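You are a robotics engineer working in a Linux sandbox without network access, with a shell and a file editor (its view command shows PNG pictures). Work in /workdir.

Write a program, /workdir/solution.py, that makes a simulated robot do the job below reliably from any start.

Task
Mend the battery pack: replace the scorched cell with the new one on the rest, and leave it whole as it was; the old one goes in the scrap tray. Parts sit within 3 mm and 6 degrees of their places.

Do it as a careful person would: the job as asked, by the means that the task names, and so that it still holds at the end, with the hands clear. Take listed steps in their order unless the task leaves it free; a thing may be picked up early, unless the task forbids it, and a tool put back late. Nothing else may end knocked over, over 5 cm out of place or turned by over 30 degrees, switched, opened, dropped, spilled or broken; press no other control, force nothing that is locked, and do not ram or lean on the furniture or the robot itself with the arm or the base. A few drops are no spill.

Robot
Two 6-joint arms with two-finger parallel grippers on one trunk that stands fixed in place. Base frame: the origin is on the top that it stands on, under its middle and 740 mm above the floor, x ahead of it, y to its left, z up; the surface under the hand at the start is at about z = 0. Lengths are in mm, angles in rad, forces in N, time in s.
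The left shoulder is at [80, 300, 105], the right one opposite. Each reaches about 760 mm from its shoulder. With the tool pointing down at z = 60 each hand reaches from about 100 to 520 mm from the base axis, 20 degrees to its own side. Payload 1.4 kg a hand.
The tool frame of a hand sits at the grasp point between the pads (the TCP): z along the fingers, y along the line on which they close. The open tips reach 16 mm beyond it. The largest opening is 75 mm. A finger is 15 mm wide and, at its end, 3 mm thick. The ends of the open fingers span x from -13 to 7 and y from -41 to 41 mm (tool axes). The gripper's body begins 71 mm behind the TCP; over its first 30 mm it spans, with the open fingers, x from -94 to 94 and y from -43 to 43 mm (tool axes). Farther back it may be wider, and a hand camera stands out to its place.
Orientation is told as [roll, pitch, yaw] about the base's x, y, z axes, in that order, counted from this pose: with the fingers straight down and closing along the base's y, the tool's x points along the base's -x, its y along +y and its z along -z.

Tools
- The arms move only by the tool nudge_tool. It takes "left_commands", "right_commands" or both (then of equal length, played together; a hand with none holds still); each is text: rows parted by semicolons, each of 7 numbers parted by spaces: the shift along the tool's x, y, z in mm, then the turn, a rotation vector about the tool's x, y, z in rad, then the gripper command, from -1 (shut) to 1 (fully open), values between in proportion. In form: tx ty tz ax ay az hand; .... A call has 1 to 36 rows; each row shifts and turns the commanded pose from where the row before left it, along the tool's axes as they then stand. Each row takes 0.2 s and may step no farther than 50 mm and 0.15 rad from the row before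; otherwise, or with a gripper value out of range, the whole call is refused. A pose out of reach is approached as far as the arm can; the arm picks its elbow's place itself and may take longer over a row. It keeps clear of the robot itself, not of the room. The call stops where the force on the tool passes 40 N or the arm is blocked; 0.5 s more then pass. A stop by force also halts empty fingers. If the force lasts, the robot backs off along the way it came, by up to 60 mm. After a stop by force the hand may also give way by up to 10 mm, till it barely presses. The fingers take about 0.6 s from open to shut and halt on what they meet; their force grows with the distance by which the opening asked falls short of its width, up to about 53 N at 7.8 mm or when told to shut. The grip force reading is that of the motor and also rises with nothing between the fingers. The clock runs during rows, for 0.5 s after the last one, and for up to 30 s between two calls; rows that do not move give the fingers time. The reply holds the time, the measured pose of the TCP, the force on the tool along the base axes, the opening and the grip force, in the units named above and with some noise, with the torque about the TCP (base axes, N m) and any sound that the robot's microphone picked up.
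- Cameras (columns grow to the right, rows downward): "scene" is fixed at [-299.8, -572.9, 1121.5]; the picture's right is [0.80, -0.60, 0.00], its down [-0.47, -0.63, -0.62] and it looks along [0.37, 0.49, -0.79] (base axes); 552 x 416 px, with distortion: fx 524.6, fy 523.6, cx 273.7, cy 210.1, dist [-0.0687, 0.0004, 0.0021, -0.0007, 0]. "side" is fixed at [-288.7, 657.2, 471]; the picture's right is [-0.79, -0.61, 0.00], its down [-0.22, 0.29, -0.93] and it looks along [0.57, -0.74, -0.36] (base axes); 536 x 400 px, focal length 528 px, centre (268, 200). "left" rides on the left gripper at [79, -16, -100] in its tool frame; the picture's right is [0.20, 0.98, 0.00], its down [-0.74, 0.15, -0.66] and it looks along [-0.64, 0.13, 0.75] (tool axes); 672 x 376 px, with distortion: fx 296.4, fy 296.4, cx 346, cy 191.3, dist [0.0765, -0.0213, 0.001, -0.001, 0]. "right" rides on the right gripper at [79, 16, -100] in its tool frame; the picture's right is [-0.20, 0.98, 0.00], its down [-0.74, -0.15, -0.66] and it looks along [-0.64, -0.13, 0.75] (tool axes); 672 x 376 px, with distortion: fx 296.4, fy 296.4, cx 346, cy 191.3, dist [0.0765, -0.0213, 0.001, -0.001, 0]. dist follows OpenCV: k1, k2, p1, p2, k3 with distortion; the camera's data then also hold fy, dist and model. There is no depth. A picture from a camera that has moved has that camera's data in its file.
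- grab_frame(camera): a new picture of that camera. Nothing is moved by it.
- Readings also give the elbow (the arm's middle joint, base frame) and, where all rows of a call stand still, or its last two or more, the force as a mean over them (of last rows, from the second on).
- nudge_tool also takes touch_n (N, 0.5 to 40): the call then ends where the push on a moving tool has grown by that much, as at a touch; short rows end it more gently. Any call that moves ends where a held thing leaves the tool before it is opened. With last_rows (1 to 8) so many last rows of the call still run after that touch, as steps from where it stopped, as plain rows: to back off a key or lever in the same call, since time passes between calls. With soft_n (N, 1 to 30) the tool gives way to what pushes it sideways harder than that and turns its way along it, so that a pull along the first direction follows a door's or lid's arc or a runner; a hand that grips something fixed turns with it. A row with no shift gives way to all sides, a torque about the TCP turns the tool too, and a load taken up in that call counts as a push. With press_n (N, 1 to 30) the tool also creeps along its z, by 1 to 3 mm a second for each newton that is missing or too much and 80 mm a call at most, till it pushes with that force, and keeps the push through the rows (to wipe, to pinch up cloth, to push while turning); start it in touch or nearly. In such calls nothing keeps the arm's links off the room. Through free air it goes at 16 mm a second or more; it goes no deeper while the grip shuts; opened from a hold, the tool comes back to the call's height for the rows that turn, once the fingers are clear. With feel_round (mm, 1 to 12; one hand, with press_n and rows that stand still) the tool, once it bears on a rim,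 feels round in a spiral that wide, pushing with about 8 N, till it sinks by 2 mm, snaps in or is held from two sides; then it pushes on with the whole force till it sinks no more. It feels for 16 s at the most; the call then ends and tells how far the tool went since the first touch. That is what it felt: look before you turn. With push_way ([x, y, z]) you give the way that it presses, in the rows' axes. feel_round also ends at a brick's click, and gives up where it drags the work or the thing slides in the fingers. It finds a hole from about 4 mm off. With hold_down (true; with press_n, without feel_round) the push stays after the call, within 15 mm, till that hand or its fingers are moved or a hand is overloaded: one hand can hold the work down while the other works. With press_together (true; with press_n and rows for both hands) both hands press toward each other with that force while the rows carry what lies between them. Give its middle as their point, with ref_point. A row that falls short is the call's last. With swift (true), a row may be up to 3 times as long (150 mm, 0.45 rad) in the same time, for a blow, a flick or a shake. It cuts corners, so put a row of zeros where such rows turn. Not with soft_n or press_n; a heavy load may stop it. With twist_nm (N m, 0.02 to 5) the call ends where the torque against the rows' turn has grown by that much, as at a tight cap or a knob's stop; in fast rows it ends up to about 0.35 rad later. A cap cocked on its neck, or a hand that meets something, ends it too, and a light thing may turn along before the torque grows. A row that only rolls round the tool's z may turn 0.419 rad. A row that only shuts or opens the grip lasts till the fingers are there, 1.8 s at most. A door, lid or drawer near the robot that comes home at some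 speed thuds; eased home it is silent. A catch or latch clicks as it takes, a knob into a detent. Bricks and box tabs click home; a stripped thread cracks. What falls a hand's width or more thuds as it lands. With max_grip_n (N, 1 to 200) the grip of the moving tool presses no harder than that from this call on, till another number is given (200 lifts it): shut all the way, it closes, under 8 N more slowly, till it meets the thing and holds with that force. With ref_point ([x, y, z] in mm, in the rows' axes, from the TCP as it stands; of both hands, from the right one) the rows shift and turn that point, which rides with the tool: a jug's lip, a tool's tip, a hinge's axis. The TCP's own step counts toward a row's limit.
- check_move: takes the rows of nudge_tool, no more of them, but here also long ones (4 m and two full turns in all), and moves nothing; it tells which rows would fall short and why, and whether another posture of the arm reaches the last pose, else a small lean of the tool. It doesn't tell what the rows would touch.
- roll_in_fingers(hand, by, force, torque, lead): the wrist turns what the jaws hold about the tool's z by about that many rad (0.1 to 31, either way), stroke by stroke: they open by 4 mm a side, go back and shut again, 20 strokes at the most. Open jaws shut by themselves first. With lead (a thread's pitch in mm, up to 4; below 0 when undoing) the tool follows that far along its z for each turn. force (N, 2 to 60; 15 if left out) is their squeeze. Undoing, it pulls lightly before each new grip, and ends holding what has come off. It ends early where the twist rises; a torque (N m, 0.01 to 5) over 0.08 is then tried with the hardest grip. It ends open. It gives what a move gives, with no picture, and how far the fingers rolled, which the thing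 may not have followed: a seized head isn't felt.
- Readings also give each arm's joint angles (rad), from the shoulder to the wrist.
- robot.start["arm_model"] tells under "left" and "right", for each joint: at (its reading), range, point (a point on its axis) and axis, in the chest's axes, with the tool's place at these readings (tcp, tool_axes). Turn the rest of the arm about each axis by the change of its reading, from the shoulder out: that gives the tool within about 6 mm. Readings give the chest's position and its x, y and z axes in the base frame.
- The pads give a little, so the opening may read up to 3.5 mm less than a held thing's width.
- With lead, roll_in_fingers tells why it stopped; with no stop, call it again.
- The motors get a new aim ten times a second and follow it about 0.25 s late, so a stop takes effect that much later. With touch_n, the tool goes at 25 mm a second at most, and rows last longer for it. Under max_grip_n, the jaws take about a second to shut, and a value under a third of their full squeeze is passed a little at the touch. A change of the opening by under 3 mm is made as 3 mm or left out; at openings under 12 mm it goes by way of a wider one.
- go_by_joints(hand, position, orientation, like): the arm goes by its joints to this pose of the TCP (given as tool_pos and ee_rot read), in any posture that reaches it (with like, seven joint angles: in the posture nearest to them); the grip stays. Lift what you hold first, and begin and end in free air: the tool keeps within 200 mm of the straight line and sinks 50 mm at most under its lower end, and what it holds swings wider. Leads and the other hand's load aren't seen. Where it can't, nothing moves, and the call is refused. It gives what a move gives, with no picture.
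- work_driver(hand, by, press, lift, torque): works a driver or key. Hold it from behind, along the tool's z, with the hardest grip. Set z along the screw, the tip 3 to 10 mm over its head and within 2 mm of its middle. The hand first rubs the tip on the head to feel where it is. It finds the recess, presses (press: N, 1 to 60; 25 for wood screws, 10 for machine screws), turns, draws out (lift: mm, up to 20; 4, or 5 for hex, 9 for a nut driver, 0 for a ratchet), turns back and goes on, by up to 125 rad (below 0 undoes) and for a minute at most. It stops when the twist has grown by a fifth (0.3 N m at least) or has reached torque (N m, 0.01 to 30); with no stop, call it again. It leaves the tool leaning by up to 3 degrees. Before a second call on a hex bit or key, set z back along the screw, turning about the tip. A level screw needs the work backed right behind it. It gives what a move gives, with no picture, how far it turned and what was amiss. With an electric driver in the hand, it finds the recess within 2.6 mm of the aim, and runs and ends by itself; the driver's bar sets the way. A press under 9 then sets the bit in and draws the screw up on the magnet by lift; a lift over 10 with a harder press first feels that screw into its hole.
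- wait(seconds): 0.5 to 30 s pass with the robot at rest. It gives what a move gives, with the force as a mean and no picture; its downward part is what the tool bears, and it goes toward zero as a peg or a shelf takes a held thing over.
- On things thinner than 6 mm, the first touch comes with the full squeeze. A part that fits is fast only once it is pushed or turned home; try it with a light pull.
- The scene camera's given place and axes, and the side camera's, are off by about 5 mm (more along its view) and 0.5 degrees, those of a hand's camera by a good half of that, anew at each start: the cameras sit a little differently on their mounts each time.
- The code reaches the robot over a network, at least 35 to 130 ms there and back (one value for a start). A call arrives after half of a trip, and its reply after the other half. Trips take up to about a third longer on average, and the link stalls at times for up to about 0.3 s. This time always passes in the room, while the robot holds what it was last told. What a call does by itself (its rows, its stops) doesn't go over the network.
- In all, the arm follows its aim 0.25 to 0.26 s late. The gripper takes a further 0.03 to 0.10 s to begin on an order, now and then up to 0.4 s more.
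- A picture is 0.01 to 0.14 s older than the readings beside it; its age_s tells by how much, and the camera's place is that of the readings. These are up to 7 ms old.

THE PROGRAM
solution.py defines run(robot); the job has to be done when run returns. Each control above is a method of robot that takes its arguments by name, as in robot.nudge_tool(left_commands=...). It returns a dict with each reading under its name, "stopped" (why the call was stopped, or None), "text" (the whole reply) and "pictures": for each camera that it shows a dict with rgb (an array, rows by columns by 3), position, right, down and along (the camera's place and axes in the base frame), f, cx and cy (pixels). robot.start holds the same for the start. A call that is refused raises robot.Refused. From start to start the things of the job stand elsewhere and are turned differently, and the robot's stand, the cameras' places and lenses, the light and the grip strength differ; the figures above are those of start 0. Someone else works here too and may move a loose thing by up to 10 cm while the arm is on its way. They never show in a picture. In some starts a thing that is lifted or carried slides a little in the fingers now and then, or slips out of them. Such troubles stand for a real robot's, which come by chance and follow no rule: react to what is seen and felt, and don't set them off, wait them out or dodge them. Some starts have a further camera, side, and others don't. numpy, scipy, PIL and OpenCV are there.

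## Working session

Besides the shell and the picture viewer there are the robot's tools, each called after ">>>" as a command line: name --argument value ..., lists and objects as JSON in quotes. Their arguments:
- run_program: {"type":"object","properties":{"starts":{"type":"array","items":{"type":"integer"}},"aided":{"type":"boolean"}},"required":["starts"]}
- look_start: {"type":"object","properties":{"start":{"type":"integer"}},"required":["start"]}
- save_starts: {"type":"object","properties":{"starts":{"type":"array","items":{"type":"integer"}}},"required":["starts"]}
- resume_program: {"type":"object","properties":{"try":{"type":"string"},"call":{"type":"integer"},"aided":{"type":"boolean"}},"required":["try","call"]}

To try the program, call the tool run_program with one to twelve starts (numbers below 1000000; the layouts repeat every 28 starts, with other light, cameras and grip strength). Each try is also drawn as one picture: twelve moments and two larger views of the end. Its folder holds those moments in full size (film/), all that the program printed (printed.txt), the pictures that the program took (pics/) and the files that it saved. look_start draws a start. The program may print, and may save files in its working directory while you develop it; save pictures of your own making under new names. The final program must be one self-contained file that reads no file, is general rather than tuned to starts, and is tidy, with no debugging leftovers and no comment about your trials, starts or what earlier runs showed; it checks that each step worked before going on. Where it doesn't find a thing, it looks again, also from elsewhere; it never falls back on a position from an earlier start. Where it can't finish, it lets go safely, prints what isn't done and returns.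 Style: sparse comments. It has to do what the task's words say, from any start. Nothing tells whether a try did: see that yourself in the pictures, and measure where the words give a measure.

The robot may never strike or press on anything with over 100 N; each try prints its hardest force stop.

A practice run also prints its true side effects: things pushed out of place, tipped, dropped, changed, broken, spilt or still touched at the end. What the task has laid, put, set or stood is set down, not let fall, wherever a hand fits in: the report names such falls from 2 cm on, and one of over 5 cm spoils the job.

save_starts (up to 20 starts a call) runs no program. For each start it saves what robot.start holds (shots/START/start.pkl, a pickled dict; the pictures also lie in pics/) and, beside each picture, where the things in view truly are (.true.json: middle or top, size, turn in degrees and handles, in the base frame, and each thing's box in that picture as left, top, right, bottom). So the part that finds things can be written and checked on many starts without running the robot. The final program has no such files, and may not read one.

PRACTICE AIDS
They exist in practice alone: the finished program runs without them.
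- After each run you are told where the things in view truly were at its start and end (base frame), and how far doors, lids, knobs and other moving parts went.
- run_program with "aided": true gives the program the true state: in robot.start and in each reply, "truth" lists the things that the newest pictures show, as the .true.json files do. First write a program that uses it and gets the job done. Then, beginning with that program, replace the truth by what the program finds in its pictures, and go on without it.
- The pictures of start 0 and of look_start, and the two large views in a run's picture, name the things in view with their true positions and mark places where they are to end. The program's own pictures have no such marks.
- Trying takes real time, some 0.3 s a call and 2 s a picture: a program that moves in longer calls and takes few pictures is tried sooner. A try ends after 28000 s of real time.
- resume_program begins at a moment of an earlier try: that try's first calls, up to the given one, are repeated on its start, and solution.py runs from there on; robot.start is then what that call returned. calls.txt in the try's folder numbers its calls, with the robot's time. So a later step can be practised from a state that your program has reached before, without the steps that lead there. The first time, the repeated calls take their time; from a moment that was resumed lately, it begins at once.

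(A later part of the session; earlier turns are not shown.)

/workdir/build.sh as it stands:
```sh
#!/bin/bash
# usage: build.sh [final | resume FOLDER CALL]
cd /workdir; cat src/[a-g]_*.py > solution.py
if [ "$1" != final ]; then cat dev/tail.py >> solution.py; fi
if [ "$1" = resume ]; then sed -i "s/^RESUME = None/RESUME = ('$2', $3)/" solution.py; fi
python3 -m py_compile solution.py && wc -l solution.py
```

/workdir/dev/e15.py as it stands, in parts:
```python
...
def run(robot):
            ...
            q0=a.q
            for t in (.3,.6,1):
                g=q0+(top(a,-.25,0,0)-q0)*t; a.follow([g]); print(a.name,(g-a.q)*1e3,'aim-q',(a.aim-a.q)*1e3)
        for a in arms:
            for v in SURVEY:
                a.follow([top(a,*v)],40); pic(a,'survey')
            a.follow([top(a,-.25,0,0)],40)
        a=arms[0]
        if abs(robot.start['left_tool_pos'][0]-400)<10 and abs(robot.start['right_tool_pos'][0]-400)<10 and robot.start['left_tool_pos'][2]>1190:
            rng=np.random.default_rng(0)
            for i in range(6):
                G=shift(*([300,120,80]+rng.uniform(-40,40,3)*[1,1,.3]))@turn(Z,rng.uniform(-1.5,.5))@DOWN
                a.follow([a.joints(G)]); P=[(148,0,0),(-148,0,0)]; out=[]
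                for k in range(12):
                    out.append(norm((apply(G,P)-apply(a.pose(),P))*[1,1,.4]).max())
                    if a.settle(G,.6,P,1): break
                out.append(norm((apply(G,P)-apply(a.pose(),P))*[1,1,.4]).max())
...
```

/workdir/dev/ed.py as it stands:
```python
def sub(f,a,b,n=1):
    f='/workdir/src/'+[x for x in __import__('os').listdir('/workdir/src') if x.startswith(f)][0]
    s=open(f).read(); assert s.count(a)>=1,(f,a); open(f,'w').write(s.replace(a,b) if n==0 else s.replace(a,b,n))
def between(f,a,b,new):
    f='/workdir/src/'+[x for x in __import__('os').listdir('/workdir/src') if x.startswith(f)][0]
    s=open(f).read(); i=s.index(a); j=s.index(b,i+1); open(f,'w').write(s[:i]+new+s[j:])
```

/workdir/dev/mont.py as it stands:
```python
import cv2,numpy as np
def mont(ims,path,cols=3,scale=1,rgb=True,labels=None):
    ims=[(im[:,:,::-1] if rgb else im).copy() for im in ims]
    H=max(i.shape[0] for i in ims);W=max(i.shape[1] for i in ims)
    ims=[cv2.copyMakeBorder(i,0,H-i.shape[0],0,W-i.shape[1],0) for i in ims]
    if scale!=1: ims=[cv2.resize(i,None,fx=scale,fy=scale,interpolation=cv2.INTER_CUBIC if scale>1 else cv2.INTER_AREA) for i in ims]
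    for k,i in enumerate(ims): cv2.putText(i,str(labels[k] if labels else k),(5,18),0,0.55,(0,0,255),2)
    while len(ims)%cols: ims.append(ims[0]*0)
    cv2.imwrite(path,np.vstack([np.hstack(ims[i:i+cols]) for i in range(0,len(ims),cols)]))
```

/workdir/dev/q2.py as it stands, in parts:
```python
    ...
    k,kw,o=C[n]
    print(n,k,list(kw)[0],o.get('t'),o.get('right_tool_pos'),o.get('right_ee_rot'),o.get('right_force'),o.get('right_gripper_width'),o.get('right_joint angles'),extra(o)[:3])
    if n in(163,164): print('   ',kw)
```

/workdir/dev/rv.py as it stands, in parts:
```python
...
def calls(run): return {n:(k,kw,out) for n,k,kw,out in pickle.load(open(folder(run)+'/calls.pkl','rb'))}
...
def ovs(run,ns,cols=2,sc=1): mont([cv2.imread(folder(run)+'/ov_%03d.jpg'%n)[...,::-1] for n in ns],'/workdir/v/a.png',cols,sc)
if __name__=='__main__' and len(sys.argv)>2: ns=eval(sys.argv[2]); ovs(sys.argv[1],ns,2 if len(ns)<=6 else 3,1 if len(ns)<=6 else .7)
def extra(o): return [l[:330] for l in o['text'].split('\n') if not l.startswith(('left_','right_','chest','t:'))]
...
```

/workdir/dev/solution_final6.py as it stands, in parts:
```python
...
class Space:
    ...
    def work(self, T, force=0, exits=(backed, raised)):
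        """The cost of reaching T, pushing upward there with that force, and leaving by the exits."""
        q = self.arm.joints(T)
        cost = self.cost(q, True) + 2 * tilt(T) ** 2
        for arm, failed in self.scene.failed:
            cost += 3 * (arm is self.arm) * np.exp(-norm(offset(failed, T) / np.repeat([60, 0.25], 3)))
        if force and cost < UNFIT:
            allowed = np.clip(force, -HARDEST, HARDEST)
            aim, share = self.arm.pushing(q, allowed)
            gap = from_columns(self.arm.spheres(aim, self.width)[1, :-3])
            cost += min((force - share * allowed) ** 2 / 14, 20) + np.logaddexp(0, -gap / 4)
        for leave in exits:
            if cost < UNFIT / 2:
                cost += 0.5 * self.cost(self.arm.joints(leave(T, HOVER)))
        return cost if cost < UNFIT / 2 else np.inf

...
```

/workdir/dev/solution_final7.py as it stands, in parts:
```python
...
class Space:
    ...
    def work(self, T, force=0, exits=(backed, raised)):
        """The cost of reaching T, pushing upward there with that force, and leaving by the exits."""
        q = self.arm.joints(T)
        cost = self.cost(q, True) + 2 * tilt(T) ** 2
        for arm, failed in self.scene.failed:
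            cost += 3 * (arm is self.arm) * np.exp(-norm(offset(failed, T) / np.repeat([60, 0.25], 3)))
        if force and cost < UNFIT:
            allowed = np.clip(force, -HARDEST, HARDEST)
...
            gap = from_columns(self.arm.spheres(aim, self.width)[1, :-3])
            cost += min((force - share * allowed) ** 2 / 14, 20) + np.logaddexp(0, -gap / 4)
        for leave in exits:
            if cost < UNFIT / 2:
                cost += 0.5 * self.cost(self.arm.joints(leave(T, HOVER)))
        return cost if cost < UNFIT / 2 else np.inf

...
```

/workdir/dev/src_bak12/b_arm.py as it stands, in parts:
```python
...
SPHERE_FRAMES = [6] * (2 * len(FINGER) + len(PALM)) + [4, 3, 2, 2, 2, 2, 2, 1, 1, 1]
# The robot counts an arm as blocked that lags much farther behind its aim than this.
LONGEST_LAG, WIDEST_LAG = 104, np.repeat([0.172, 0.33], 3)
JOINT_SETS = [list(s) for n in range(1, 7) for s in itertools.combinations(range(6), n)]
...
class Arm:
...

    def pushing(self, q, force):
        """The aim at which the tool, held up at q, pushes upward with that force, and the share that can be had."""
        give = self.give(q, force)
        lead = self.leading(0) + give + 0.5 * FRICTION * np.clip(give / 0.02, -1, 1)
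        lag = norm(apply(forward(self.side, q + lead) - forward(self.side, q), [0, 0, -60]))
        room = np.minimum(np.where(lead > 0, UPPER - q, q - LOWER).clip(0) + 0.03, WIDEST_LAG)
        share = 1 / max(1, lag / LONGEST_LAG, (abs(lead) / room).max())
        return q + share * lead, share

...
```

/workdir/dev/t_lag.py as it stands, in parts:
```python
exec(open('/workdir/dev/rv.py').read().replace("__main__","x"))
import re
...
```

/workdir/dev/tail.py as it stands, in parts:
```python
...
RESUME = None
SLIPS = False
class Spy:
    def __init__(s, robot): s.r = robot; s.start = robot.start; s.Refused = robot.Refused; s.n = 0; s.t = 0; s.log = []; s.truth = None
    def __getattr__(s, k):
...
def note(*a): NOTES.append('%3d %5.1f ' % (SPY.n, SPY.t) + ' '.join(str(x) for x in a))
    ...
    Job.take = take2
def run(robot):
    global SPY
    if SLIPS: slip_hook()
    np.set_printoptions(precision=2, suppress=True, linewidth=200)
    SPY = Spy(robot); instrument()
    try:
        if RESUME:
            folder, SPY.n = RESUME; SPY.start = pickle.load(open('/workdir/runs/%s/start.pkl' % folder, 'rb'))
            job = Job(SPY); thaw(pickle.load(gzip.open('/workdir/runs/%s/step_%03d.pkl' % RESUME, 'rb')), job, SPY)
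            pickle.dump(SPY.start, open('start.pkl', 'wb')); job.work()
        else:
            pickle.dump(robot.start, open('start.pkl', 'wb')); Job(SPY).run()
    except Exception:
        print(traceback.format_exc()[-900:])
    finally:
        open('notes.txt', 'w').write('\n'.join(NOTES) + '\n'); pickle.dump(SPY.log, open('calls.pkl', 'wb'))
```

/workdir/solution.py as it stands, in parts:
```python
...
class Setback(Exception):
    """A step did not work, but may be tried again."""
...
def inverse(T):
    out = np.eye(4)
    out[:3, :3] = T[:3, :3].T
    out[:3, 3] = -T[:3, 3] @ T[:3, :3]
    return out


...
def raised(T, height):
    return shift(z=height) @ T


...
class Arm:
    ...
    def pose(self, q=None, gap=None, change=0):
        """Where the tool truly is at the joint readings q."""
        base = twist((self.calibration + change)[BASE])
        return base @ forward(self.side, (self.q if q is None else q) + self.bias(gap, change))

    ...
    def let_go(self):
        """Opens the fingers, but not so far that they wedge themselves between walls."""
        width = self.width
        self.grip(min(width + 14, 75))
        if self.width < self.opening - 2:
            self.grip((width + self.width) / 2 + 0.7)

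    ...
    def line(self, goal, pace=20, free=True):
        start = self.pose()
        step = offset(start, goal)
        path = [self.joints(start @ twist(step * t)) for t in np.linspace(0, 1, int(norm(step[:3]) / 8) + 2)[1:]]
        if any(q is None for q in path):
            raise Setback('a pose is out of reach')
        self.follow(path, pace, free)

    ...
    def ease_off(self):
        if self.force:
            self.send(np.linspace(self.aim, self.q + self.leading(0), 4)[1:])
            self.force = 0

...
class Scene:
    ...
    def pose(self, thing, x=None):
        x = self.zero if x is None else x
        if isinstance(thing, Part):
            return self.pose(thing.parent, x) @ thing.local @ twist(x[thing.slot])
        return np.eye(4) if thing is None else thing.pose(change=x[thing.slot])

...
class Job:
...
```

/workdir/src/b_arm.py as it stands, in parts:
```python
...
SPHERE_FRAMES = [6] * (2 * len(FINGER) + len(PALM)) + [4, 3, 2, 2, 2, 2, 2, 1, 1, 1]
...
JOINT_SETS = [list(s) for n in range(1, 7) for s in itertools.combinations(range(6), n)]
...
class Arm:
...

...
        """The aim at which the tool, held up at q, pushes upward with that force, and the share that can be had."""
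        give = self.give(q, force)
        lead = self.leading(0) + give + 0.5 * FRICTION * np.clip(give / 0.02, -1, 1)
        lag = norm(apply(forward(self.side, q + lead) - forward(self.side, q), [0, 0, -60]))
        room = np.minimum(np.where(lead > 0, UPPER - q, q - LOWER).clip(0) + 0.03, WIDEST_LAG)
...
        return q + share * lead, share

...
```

```bash
cd /workdir && cp dev/src_bak12/b_arm.py src/b_arm.py && python3 - <<'E'
exec(open('/workdir/dev/ed.py').read())
sub('b', """# The robot counts an arm as blocked that lags much farther behind its aim than this.
LONGEST_LAG, WIDEST_LAG = 104, np.repeat([0.172, 0.33], 3)""",
"""# The robot counts an arm as blocked that lags much farther behind its aim than this, and a pulling one may be sooner.
LONGEST_LAG, WIDEST_LAG, PULLING_LAG = 104, np.repeat([0.172, 0.33], 3), 79""")
sub('b', "def pushing(self, q, force):", "def pushing(self, q, force, longest=LONGEST_LAG):")
sub('b', "share = 1 / max(1, lag / LONGEST_LAG, ", "share = 1 / max(1, lag / longest, ")
sub('f', "aim, share = self.arm.pushing(q, allowed)", "aim, share = self.arm.pushing(q, allowed, PULLING_LAG if force > 0 else LONGEST_LAG)")
E
diff -r dev/src_bak12 src; ./build.sh final && awk 'length>120' solution.py | wc -l && python3 -c "import solution" && cp solution.py dev/solution_final7.py && ./build.sh && tail -3 solution.py
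```

```text
diff -r dev/src_bak12/b_arm.py src/b_arm.py
18,19c18,19
< # The robot counts an arm as blocked that lags much farther behind its aim than this.
< LONGEST_LAG, WIDEST_LAG = 104, np.repeat([0.172, 0.33], 3)
---
> # The robot counts an arm as blocked that lags much farther behind its aim than this, and a pulling one may be sooner.
> LONGEST_LAG, WIDEST_LAG, PULLING_LAG = 104, np.repeat([0.172, 0.33], 3), 79
220c220
<     def pushing(self, q, force):
---
>     def pushing(self, q, force, longest=LONGEST_LAG):
226c226
<         share = 1 / max(1, lag / LONGEST_LAG, (abs(lead) / room).max())
---
>         share = 1 / max(1, lag / longest, (abs(lead) / room).max())
diff -r dev/src_bak12/f_plan.py src/f_plan.py
97c97
<             aim, share = self.arm.pushing(q, allowed)
---
>             aim, share = self.arm.pushing(q, allowed, PULLING_LAG if force > 0 else LONGEST_LAG)
2004 solution.py
0
2142 solution.py
        print(traceback.format_exc()[-900:])
    finally:
        open('notes.txt', 'w').write('\n'.join(NOTES) + '\n'); pickle.dump(SPY.log, open('calls.pkl', 'wb'))
```

```bash
cd /workdir && python3 - <<'E'
s=open('dev/tail.py').read()
if 'loose_hook' not in s:
    s=s.replace("def run(robot):\n    global SPY\n", '''def loose_hook():
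    take, close, seen = Job.take, Job.close_on, set()
    def take2(s, arm, part, local):
        if part.parent is s.scene.shell and part is not s.scene.lid and (part.name, 1) not in seen:
            seen.add((part.name, 1)); note('LET LOOSE', part.name)
            arm.ease_off(); arm.line(raised(s.scene.pose(part) @ inverse(local), 22), 12, free=False); arm.let_go()
            raise Setback('made up: sits too tight')
        take(s, arm, part, local)
    def close2(s, arm, part, tool, opening):
        close(s, arm, part, tool, opening)
        if (part is s.scene.old or part in s.scene.clips) and part.parent is s.scene.shell and (part.name, 0) not in seen:
            seen.add((part.name, 0)); raise Setback('made up: missed')
    Job.take, Job.close_on = take2, close2
def run(robot):
    global SPY
    if LOOSE: loose_hook()
''').replace("SLIPS = False\n","SLIPS = False\nLOOSE = False\n")
    open('dev/tail.py','w').write(s)
E
./build.sh && sed -i 's/^LOOSE = False/LOOSE = True/' solution.py && grep -n "^LOOSE" solution.py
```

```text
2157 solution.py
2011:LOOSE = True
```

>>> run_program --starts '[6060,6063,6067,6071]' --aided true

```text
start 6060: the program ran to its end; ended at 987 s after 468 calls; force stops 0; side effects: none; picture: runs/077_start6060/film.png
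truly, at the start (base frame, mm): battery shell middle [417.0, -17.0, 8.0], turned -119.0 degrees; cell middle [518.0, 329.0, 9.0], turned -139.0 degrees; battery lid middle [411.0, -14.0, 15.0], turned -119.0 degrees; lid clip middle [462.0, 77.0, 15.0], turned -119.0 degrees; lid clip middle [361.0, -105.0, 15.0], turned -119.0 degrees; scrap tray top [388.0, -283.0, 4.0], turned -65.0 degrees; scrap tray middle [388.0, -283.0, 14.0], turned -65.0 degrees; rest middle [370.0, 260.0, 7.0], turned -90.0 degrees; switch plate middle [450.0, 580.0, 16.0], turned -90.0 degrees; keycap board middle [365.0, 580.0, 7.0], turned -90.0 degrees; leaflet middle [635.0, -27.0, 133.0], turned -92.0 degrees
truly, at the end (base frame, mm): battery shell middle [415.0, -17.0, 8.0], turned -119.0 degrees; cell middle [393.0, -43.0, 12.0], turned -119.0 degrees; battery lid middle [410.0, -13.0, 15.0], turned -119.0 degrees; lid clip middle [460.0, 77.0, 15.0], turned -119.0 degrees; lid clip middle [359.0, -104.0, 15.0], turned -119.0 degrees; scorched cell middle [389.0, -281.0, 13.0], turned -94.0 degrees; scrap tray top [388.0, -283.0, 4.0], turned -65.0 degrees; scrap tray middle [388.0, -283.0, 14.0], turned -65.0 degrees; rest middle [370.0, 260.0, 7.0], turned -90.0 degrees
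Could not take off a clip this time: made up: missed.
Could not take off a clip this time: made up: sits too tight.
Could not take out the scorched cell this time: made up: missed.
Could not take out the scorched cell this time: made up: sits too tight.
Could not take out the scorched cell this time: the scorched cell has come loose.
Could not put in the new cell this time: the new cell is not home.
Could not press the new cell home this time: the new cell is not home.
Could not put on the lid this time: the lid has to be reached another way.
The pack is mended.

start 6063: the program ran to its end; ended at 866 s after 409 calls; force stops 0; side effects: none; picture: runs/077_start6063/film.png
truly, at the start (base frame, mm): battery shell middle [276.0, -232.0, 8.0], turned -114.0 degrees; cell middle [279.0, -13.0, 9.0], turned 153.0 degrees; battery lid middle [270.0, -229.0, 15.0], turned -114.0 degrees; lid clip middle [312.0, -134.0, 15.0], turned -114.0 degrees; lid clip middle [228.0, -324.0, 15.0], turned -114.0 degrees; scrap tray top [354.0, -490.0, 4.0], turned -106.0 degrees; orange keycap middle [331.0, 322.0, 12.0], turned -90.0 degrees; thumb nut middle [390.0, 380.0, 12.0], turned 0.0 degrees; switch plate middle [450.0, 380.0, 16.0], turned -90.0 degrees; keycap board middle [365.0, 380.0, 7.0], turned -90.0 degrees; purple keycap middle [331.0, 380.0, 12.0], turned -90.0 degrees; leaflet middle [548.0, -220.0, 133.0], turned -89.0 degrees; red keycap middle [273.0, 322.0, 12.0], turned -90.0 degrees; blue keycap middle [273.0, 380.0, 12.0], turned -90.0 degrees; green keycap middle [331.0, 438.0, 12.0], turned -90.0 degrees; yellow keycap middle [273.0, 438.0, 12.0], turned -90.0 degrees
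truly, at the end (base frame, mm): battery shell middle [273.0, -231.0, 8.0], turned -114.0 degrees; cell middle [254.0, -261.0, 12.0], turned -114.0 degrees; battery lid middle [267.0, -228.0, 15.0], turned -114.0 degrees; lid clip middle [309.0, -133.0, 15.0], turned -114.0 degrees; lid clip middle [225.0, -324.0, 15.0], turned -114.0 degrees; scorched cell middle [354.0, -493.0, 13.0], turned 134.0 degrees; scrap tray top [354.0, -490.0, 4.0], turned -106.0 degrees; red keycap middle [273.0, 322.0, 12.0], turned -90.0 degrees; blue keycap middle [273.0, 380.0, 12.0], turned -90.0 degrees; orange keycap middle [331.0, 322.0, 12.0], turned -90.0 degrees; purple keycap middle [331.0, 380.0, 12.0], turned -90.0 degrees
Could not take off a clip this time: made up: missed.
Could not take off a clip this time: made up: sits too tight.
Could not take out the scorched cell this time: made up: missed.
Could not take out the scorched cell this time: made up: sits too tight.
Could not lay the scorched cell in the tray this time: the scrap tray has to be reached another way.
Could not put in the new cell this time: the new cell is not where it was.
The pack is mended.

start 6067: the program ran to its end; ended at 1185 s after 640 calls; force stops 0; side effects: none; picture: runs/077_start6067/film.png
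truly, at the start (base frame, mm): battery shell middle [307.0, 163.0, 8.0], turned -79.0 degrees; cell middle [358.0, 389.0, 9.0], turned 51.0 degrees; battery lid middle [300.0, 162.0, 15.0], turned -79.0 degrees; lid clip middle [282.0, 264.0, 15.0], turned -79.0 degrees; lid clip middle [319.0, 59.0, 15.0], turned -79.0 degrees; scrap tray top [172.0, 12.0, 4.0], turned -155.0 degrees; rest middle [516.0, 346.0, 7.0], turned -135.0 degrees; scrap tray middle [172.0, 12.0, 14.0], turned -155.0 degrees; leaflet middle [545.0, 10.0, 133.0], turned -134.0 degrees; orange keycap middle [674.0, 559.0, 12.0], turned -135.0 degrees; red keycap middle [633.0, 600.0, 12.0], turned -135.0 degrees
truly, at the end (base frame, mm): battery shell middle [306.0, 162.0, 8.0], turned -80.0 degrees; cell middle [306.0, 127.0, 12.0], turned -80.0 degrees; battery lid middle [299.0, 160.0, 15.0], turned -80.0 degrees; lid clip middle [281.0, 263.0, 15.0], turned -80.0 degrees; lid clip middle [317.0, 59.0, 15.0], turned -80.0 degrees; scorched cell middle [170.0, 14.0, 13.0], turned 56.0 degrees; scrap tray top [172.0, 12.0, 4.0], turned -155.0 degrees
Could not take off a clip this time: made up: missed.
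Could not take off a clip this time: made up: sits too tight.
Could not take out the scorched cell this time: made up: missed.
Could not take out the scorched cell this time: made up: sits too tight.
Could not put on the lid this time: the lid did not go on.
Could not put on a clip this time: a clip did not snap home.
Could not put on a clip this time: a clip did not snap home.
Could not put on a clip this time: the pack is not where it was.
The pack is mended.

start 6071: the program ran to its end; ended at 939 s after 445 calls; force stops 0; side effects: none; picture: runs/077_start6071/film.png
truly, at the start (base frame, mm): battery shell middle [301.0, -60.0, 8.0], turned -157.0 degrees; cell middle [409.0, 142.0, 15.0], turned 110.0 degrees; battery lid middle [298.0, -54.0, 15.0], turned -157.0 degrees; lid clip middle [394.0, -14.0, 15.0], turned -157.0 degrees; lid clip middle [202.0, -94.0, 15.0], turned -157.0 degrees; scrap tray top [250.0, -239.0, 4.0], turned 1.0 degrees; switch plate middle [400.0, 430.0, 16.0], turned -90.0 degrees; orange keycap middle [281.0, 372.0, 12.0], turned -90.0 degrees; thumb nut middle [340.0, 430.0, 12.0], turned 0.0 degrees; keycap board middle [315.0, 430.0, 7.0], turned -90.0 degrees; scrap tray middle [250.0, -239.0, 14.0], turned 1.0 degrees; purple keycap middle [281.0, 430.0, 12.0], turned -90.0 degrees; rest middle [397.0, 107.0, 7.0], turned -69.0 degrees; leaflet middle [592.0, -186.0, 133.0], turned -91.0 degrees; red keycap middle [223.0, 372.0, 12.0], turned -90.0 degrees; blue keycap middle [223.0, 430.0, 12.0], turned -90.0 degrees
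truly, at the end (base frame, mm): battery shell middle [299.0, -60.0, 8.0], turned -157.0 degrees; cell middle [265.0, -66.0, 12.0], turned -157.0 degrees; battery lid middle [297.0, -54.0, 15.0], turned -157.0 degrees; lid clip middle [393.0, -14.0, 15.0], turned -158.0 degrees; lid clip middle [201.0, -94.0, 15.0], turned -158.0 degrees; scorched cell middle [253.0, -239.0, 13.0], turned -89.0 degrees; scrap tray top [250.0, -239.0, 4.0], turned 1.0 degrees; red keycap middle [223.0, 372.0, 12.0], turned -90.0 degrees; orange keycap middle [281.0, 372.0, 12.0], turned -90.0 degrees; blue keycap middle [223.0, 430.0, 12.0], turned -90.0 degrees; purple keycap middle [281.0, 430.0, 12.0], turned -90.0 degrees; thumb nut middle [340.0, 430.0, 12.0], turned 0.0 degrees; keycap board middle [315.0, 430.0, 7.0], turned -90.0 degrees
Could not take off a clip this time: made up: missed.
Could not take off a clip this time: made up: sits too tight.
Could not take out the scorched cell this time: made up: missed.
Could not take out the scorched cell this time: made up: sits too tight.
Could not take out the scorched cell this time: the scorched cell has come loose.
Could not put in the new cell this time: the fingers missed the new cell.
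The pack is mended.
```

```bash
cd /workdir && for s in 6060 6063 6067 6071; do echo == $s; grep -n "LET LOOSE" -A9 runs/077_start$s/notes.txt | grep -v "withdraw\|recover\|  find" | cut -c1-170 | head -24; done
```

```text
== 6060
75: 78 221.7 LET LOOSE clip
76- 81 227.0   grip r 54 54.0
77- 81 227.0 SETBACK made up: sits too tight
80- 84 232.5 STEP take off a clip
81- 84 232.5 find pack
82- 84 232.5 pick pack . .
83- 84 232.5 find pack
84- 85 269.9 close_on right pack T(2,-0,30|-0,t0) 56
--
229:225 551.4 LET LOOSE scorched cell
230-228 556.7   grip l 31 30.8
231-228 556.7 SETBACK made up: sits too tight
234-231 562.4 STEP take out the scorched cell
235-231 562.4 pull_out scorched cell scrap tray .
236-231 562.4 find pack
237-234 571.2   look r pack OK [ 1.3 -0.4 -0.3] [-0.1 -0.2  0.5] pack+conn+cell+cell+cell+scor 0.83; new  0.97; clip 1.00 0.3s cel(-17,1,1|-0)
238-237 582.7   look l pack OK [-1.1  2.3  0.5] [0.2 0.1 0.1] pack+conn+cell+cell+cell+scor 0.71; scra 0.81; clip 0.91 0.3s cel(-17,-0,1|-0)
== 6063
75: 77 220.2 LET LOOSE clip
76- 80 225.4   grip r 54 54.0
77- 80 225.4 SETBACK made up: sits too tight
80- 83 230.4 STEP take off a clip
81- 83 230.4 find pack
82- 83 230.4 pick pack . .
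83- 83 230.4 find pack
84- 84 268.1 close_on right pack T(-2,0,30|180,t0) 56
--
231:224 540.7 LET LOOSE scorched cell
232-227 545.7   grip r 31 30.6
233-227 545.7 SETBACK made up: sits too tight
236-230 550.9 STEP take out the scorched cell
237-230 550.9 pull_out scorched cell scrap tray .
238-230 550.9 find pack
239-233 558.1   look l pack OK [ 0.1 -2.3  0.6] [-0.2  0.1  0.2] pack+conn+cell+cell+cell+scor 0.83; lid 1.00; clip 0.97; clip 1.00 0.4s cel(8,-1,1|-1)
240-233 558.1 hold_down left cell T(-7,-4,23|-71,t29) 0
== 6067
76: 81 214.4 LET LOOSE clip
77- 84 219.6   grip l 54 54.1
78- 84 219.6 SETBACK made up: sits too tight
81- 87 224.6 STEP take off a clip
82- 87 224.6 find pack
83- 87 224.6 pick pack . .
84- 87 224.6 find pack
85- 88 259.1 close_on left pack T(-4,0,30|180,t8) 56
--
238:250 597.3 LET LOOSE scorched cell
239-253 602.3   grip l 31 30.6
240-253 602.3 SETBACK made up: sits too tight
243-257 608.4 STEP take out the scorched cell
244-257 608.4 pull_out scorched cell scrap tray .
245-257 608.4 find pack
246-261 620.4   look r pack OK [-0.1  1.2  0.1] [ 0.   0.1 -0. ] pack+conn+cell+cell+cell+scor 0.88; scra 0.95; clip 0.86; clip 0.85 0.3s cel(5,1,1|-1)
247-261 620.4 hold_down right cell T(-4,-4,24|-71,t19) 0
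== 6071
75: 83 223.3 LET LOOSE clip
76- 86 228.7   grip l 54 54.1
77- 86 228.7 SETBACK made up: sits too tight
80- 89 234.1 STEP take off a clip
81- 89 234.1 find pack
82- 89 234.1 pick pack . .
83- 89 234.1 find pack
84- 90 268.5 close_on left pack T(-2,0,30|180,t0) 56
--
229:227 541.0 LET LOOSE scorched cell
230-230 545.8   grip r 31 30.7
231-230 545.8 SETBACK made up: sits too tight
234-233 550.9 STEP take out the scorched cell
235-233 550.9 pull_out scorched cell scrap tray .
236-233 550.9 find pack
237-236 558.0   look l pack OK [-0.7  0.2  0.2] [0.  0.1 0.4] pack+conn+cell+cell+cell+scor 0.79; scra 0.92; new  1.00; lid 0.65 0.3s cel(-5,0,0|1)
238-239 569.3   look r pack OK [ 1.4 -1.9  0.7] [-0.1 -0.1  0.1] pack+conn+cell+cell+cell+scor 0.78; new  0.97; clip 0.95 0.3s cel(-6,1,0|1)
```

```bash
cd /workdir && grep -n "STEP\|SETBACK\|misfit" runs/077_start6067/notes.txt | cut -c1-140 | tail -42; echo; grep -n "STEP\|SETBACK\|misfit" runs/077_start6060/notes.txt | cut -c1-140 | sed -n 14,40p
```

```text
387:402 848.2   misfit [-0.7 -0.2  4.1 -0.7 -0.2  4.2]
393:407 853.3 SETBACK the right arm came too near the rest of the robot
396:408 854.1 SETBACK the right arm came too near the rest of the robot
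399:409 854.9 SETBACK the right arm came too near the rest of the robot
407:423 871.8   misfit [ 2.1  1.9 20.9  2.1  2.  21.1]
413:436 886.9   misfit [-0.7  0.8  5.1 -0.7  0.7  5.1]
419:441 892.2 SETBACK the right arm came too near the rest of the robot
422:442 893.0 SETBACK the right arm came too near the rest of the robot
425:443 893.8 SETBACK the right arm came too near the rest of the robot
428:444 895.2 SETBACK a clip did not snap home
431:447 899.4 STEP put on a clip
442:459 914.2   misfit [-0.4 -0.7  3.6 -0.4 -0.5  3.6]
448:463 918.0 SETBACK the right arm came too near the rest of the robot
451:464 918.8 SETBACK the right arm came too near the rest of the robot
454:465 919.6 SETBACK the right arm came too near the rest of the robot
462:473 930.6   misfit [ 0.  -0.6  4.7  0.  -0.6  4.7]
468:478 935.5 SETBACK the right arm came too near the rest of the robot
471:479 936.3 SETBACK the right arm came too near the rest of the robot
474:480 937.0 SETBACK the right arm came too near the rest of the robot
482:487 946.9   misfit [ 1.3  0.8 20.   1.3  0.8 20. ]
488:500 962.1   misfit [-0.9 -0.1  3.7 -0.9 -0.1  3.7]
494:504 966.1 SETBACK the right arm came too near the rest of the robot
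497:505 966.9 SETBACK the right arm came too near the rest of the robot
500:506 967.7 SETBACK the right arm came too near the rest of the robot
503:507 969.1 SETBACK a clip did not snap home
506:510 973.3 STEP put on a clip
515:518 983.3   misfit [-0.2 -0.6  3.5 -0.2 -0.7  3.5]
521:522 987.4 SETBACK the right arm came too near the rest of the robot
524:523 988.2 SETBACK the right arm came too near the rest of the robot
527:524 989.0 SETBACK the right arm came too near the rest of the robot
533:529 994.4 SETBACK the pack is not where it was
536:530 995.7 STEP put on a clip
537:530 995.7 STEP put the clip aside
545:537 1006.9 STEP put on the lid
565:558 1040.1   misfit [-0.  -0.1 -1.1 -0.  -1.4  0.1]
568:561 1045.5 STEP put on a clip
588:577 1073.8   misfit [-0.6 -0.   3.7 -0.6 -0.1  3.6]
599:586 1085.6 STEP put on a clip
619:610 1126.3   misfit [ 0.5 -0.4  4.4  0.5 -0.5  4.5]
629:620 1138.6 STEP put the pack back
646:637 1174.9 STEP check the tray
651:639 1178.1 STEP None

207:203 502.6 STEP take out the scorched cell
231:228 556.7 SETBACK made up: sits too tight
234:231 562.4 STEP take out the scorched cell
239:237 582.7 SETBACK the scorched cell has come loose
242:237 582.7 STEP take up the fallen scorched cell
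246:240 591.2 STEP take out the scorched cell
271:268 639.0 STEP lay the scorched cell in the tray
280:276 656.0 STEP put in the new cell
310:317 736.0   misfit [ 1.3 -0.4  0.   0.1 -0.1 12.3]
311:317 736.0 SETBACK the new cell is not home
314:317 736.0 STEP press the new cell home
326:333 766.7   misfit [ 1.1 -0.1  0.1 -0.1 -0.  12.3]
327:333 766.7 SETBACK the new cell is not home
330:333 766.7 STEP press the new cell home
342:350 798.5   misfit [-0.9 -0.3  0.5 -0.9 -0.4  0.3]
343:350 798.5 STEP put on the lid
350:353 807.7 SETBACK the lid has to be reached another way
353:353 807.7 STEP put on the lid
373:379 852.2   misfit [ 1.3 -0.1 -3.6  1.2 -0.4 -1.8]
376:382 857.8 STEP put on a clip
396:405 889.6   misfit [-0.3  0.1  5.3 -0.3  0.1  5.3]
406:414 901.6 STEP put on a clip
426:438 941.4   misfit [ 0.  -0.6  5.8  0.  -0.5  5.8]
437:449 955.5 STEP put the pack back
454:465 979.4 STEP check the tray
459:467 983.0 STEP None
```

```bash
cd /workdir && sed -n 366,400p runs/077_start6067/notes.txt | cut -c1-170; python3 - <<'E'
exec(open('/workdir/dev/rv.py').read().replace("__main__","x"))
C=calls('077_start6067')
for n in (407,408,409):
    print(n,extra(C[n][2]), C[n][2]['right_tool_pos'], C[n][2]['left_tool_pos'], C[n][2]['right_joint angles'])
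E
sed -n 238,246p runs/077_start6060/notes.txt | cut -c1-200; python3 dev/rv.py 077_start6060 "[234,237,240,317]"
```

```text
385 827.0   settle True [-0.3  0.2 -0.4] [ 0.1 -0.1 -0.1]
387 830.6   misfit [-0.5  0.2  3.9 -0.5  0.2  4. ]
388 830.6   look r pack OK [-0.1  0.4  0.1] [ 0.1 -0.  -0. ] clip 0.89; lid 0.71; scor 0.64 0.3s lid(5,1,0|-1) cli(6,2,0|-1)
388 830.6   settle True [-0.2 -0.3  1. ] [ 0.2 -0.2 -0.1]
388 830.6 press_in right clip T(-104,0,15|0,t0) 35
390 834.0   push r -12 [  95.  -129.4   24.8] F [ 0.  1. 13.] other z 449.2 [0. 1. 1.]
391 834.8   ! nudge_tool None None REACH
391 834.8 SETBACK the right arm came too near the rest of the robot
391 834.8   push r -21 [  95.  -129.6   24.6] F [-0.  0. 14.] other z 449.2 [-1.  2.  0.]
392 835.6   ! nudge_tool None None REACH
392 835.6 SETBACK the right arm came too near the rest of the robot
392 835.6   push r -28 [  95.  -129.6   24.6] F [ 1. -0. 15.] other z 449.2 [1. 2. 1.]
393 836.4   ! nudge_tool None None REACH
393 836.4 SETBACK the right arm came too near the rest of the robot
393 836.4   push r -35 [  95.  -129.6   24.6] F [ 0.  0. 16.] other z 449.2 [-0.  1.  0.]
394 837.8   push r -3 [  95.1 -129.    25.1] F [ 0. -1.  6.] other z 449.2 [1. 1. 1.]
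394 837.8 descend right pack T(-109,0,25|-180,t15) 30 3
396 839.6   look r pack OK [-0.8 -0.1 -0.2] [-0.1  0.1 -0.1] clip 0.93; pack+lid 0.73; scor 0.73 0.3s lid(6,1,1|-1) cli(6,2,-0|-1)
396 839.6   settle True [ 0.4 -0.7 -0.3] [-0.1 -0.1 -0.2]
396 839.6 lower right clip T(-104,0,15|0,t0) 22 7
400 844.6   settle True [-0.2  0.4  0.2] [-0.  0. -0.]
402 848.2   misfit [-0.7 -0.2  4.1 -0.7 -0.2  4.2]
403 848.2   look r pack OK [ 0.2  0.4 -0. ] [ 0.1 -0.   0. ] clip 0.87; lid 0.69; scor 0.66 0.3s lid(6,1,0|-1) cli(6,2,-0|-1)
404 849.7   settle True [-0.3 -0.1  0.3] [-0.2 -0.3  0.1]
404 849.7 press_in right clip T(-104,0,15|0,t0) 35
406 852.3   push r -12 [  94.6 -129.2   25.2] F [-1. -0. 13.] other z 449.3 [0. 0. 0.]
407 853.3   ! nudge_tool None None REACH
407 853.3 SETBACK the right arm came too near the rest of the robot
407 853.3   push r -21 [  94.4 -129.9   23.8] F [ 1.  0. 16.] other z 449.3 [0. 1. 0.]
408 854.1   ! nudge_tool None None REACH
408 854.1 SETBACK the right arm came too near the rest of the robot
408 854.1   push r -28 [  94.4 -130.    23.6] F [-0.  0. 15.] other z 449.3 [-0.  0.  1.]
409 854.9   ! nudge_tool None None REACH
409 854.9 SETBACK the right arm came too near the rest of the robot
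409 854.9   push r -35 [  94.4 -130.1   23.6] F [-0. -0. 16.] other z 449.3 [-1.  0.  1.]
407 ["right hand out of reach, approached as far as the arm can: row 2 (row 2: the arm would meet the robot's body; short by 8.0 mm and 0.017 rad)", "right joints allow a turn about the tool's z of: [0.0, -0.698]"] [88.8, -132.4, 23.9] [237.5, 282.4, 440.4] [1.391, -0.353, 0.0, 2.501, 0.869, 1.766, 0.901]
408 ["right hand out of reach, approached as far as the arm can: row 1 (row 1: the arm would meet the robot's body; short by 10.0 mm and 0.035 rad)", "right joints allow a turn about the tool's z of: [0.0, -0.698]"] [88.8, -132.4, 23.7] [237.5, 282.4, 440.4] [1.391, -0.353, 0.0, 2.501, 0.869, 1.766, 0.902]
409 ["right hand out of reach, approached as far as the arm can: row 1 (row 1: the arm would meet the robot's body; short by 16.0 mm and 0.052 rad)", "right joints allow a turn about the tool's z of: [0.0, -0.698]"] [88.8, -132.5, 23.7] [237.5, 282.4, 440.4] [1.391, -0.353, 0.0, 2.501, 0.869, 1.766, 0.902]
237 582.7   look l pack OK [-1.1  2.3  0.5] [0.2 0.1 0.1] pack+conn+cell+cell+cell+scor 0.71; scra 0.81; clip 0.91 0.3s cel(-17,-0,1|-0)
237 582.7 SETBACK the scorched cell has come loose
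237 582.7 recover
237 582.7 withdraw
237 582.7 STEP take up the fallen scorched cell
237 582.7 retrieve scorched cell
237 582.7 find scorched cell
240 591.2   look r scorched cell OK [-4.   2.4 -1.3] [ 0.4  9.5 -1.6] pack+conn+cell 0.62; scor 0.82; clip 0.91 0.3s sco(-14,2,-10|0)
240 591.2 STEP take out the scorched cell
```

View /workdir/v/a.png

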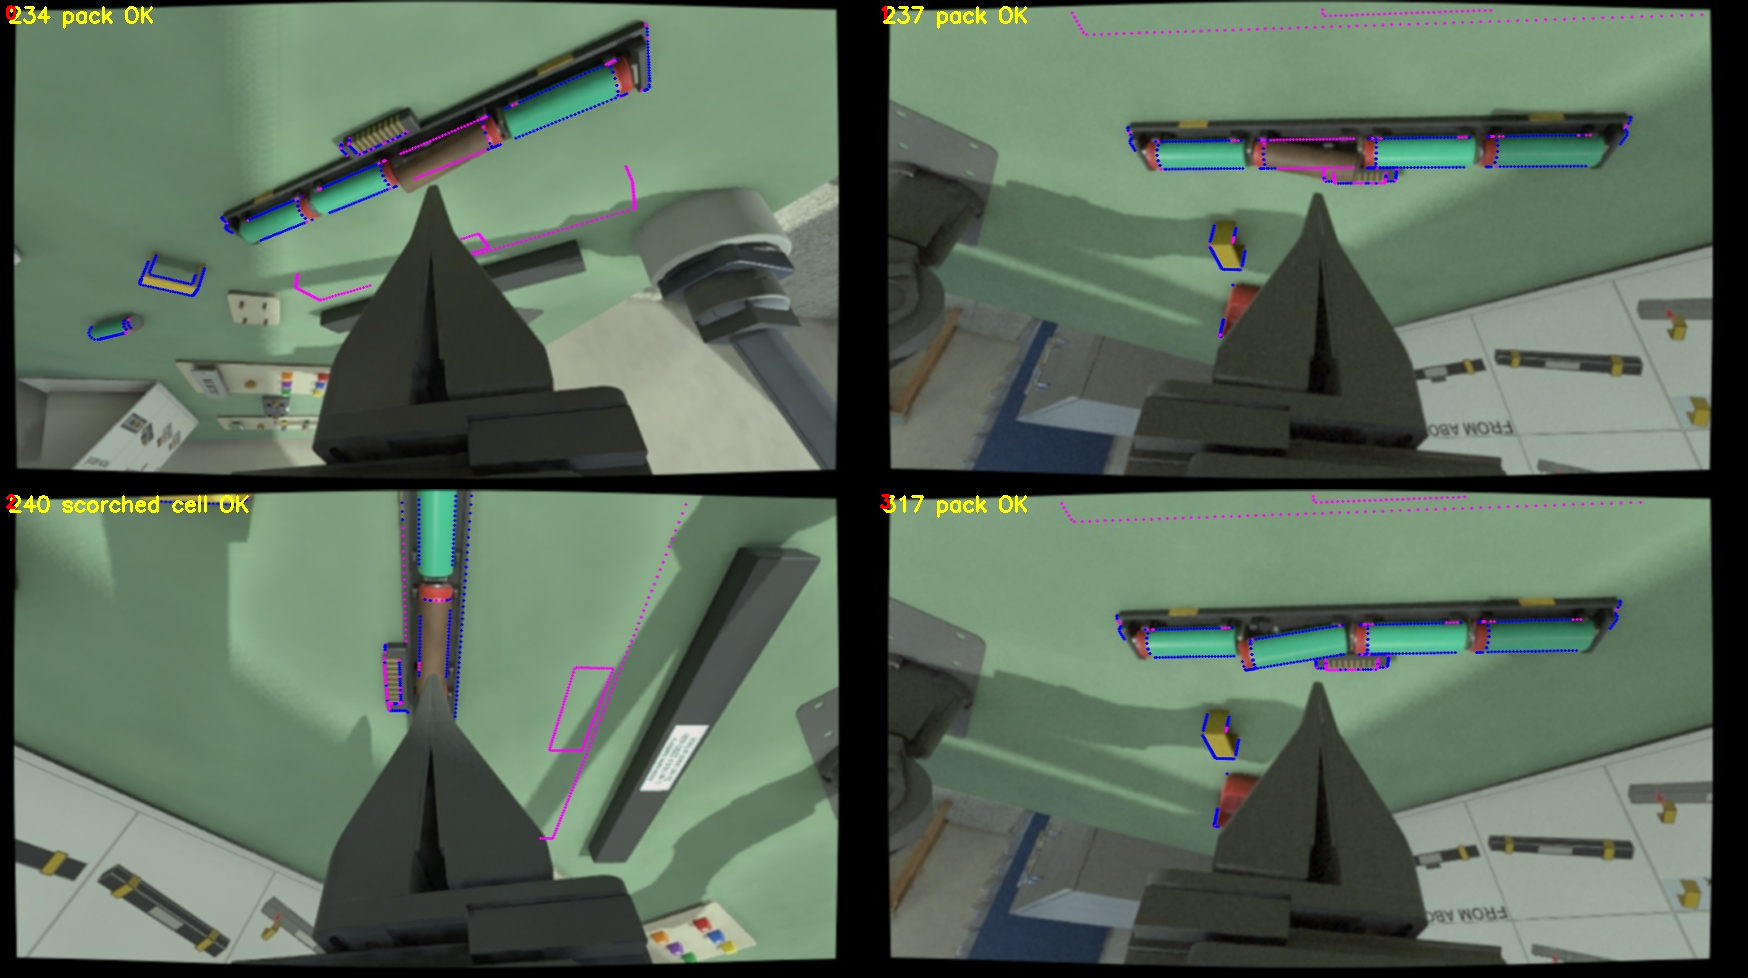

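```bash
cd /workdir && ./build.sh final && cmp solution.py dev/solution_final7.py && ls runs | sed 's/.*start//' | sort -n | uniq | awk '$1>=3048 && $1<4000' | wc -l
```

```text
2004 solution.py
0
```

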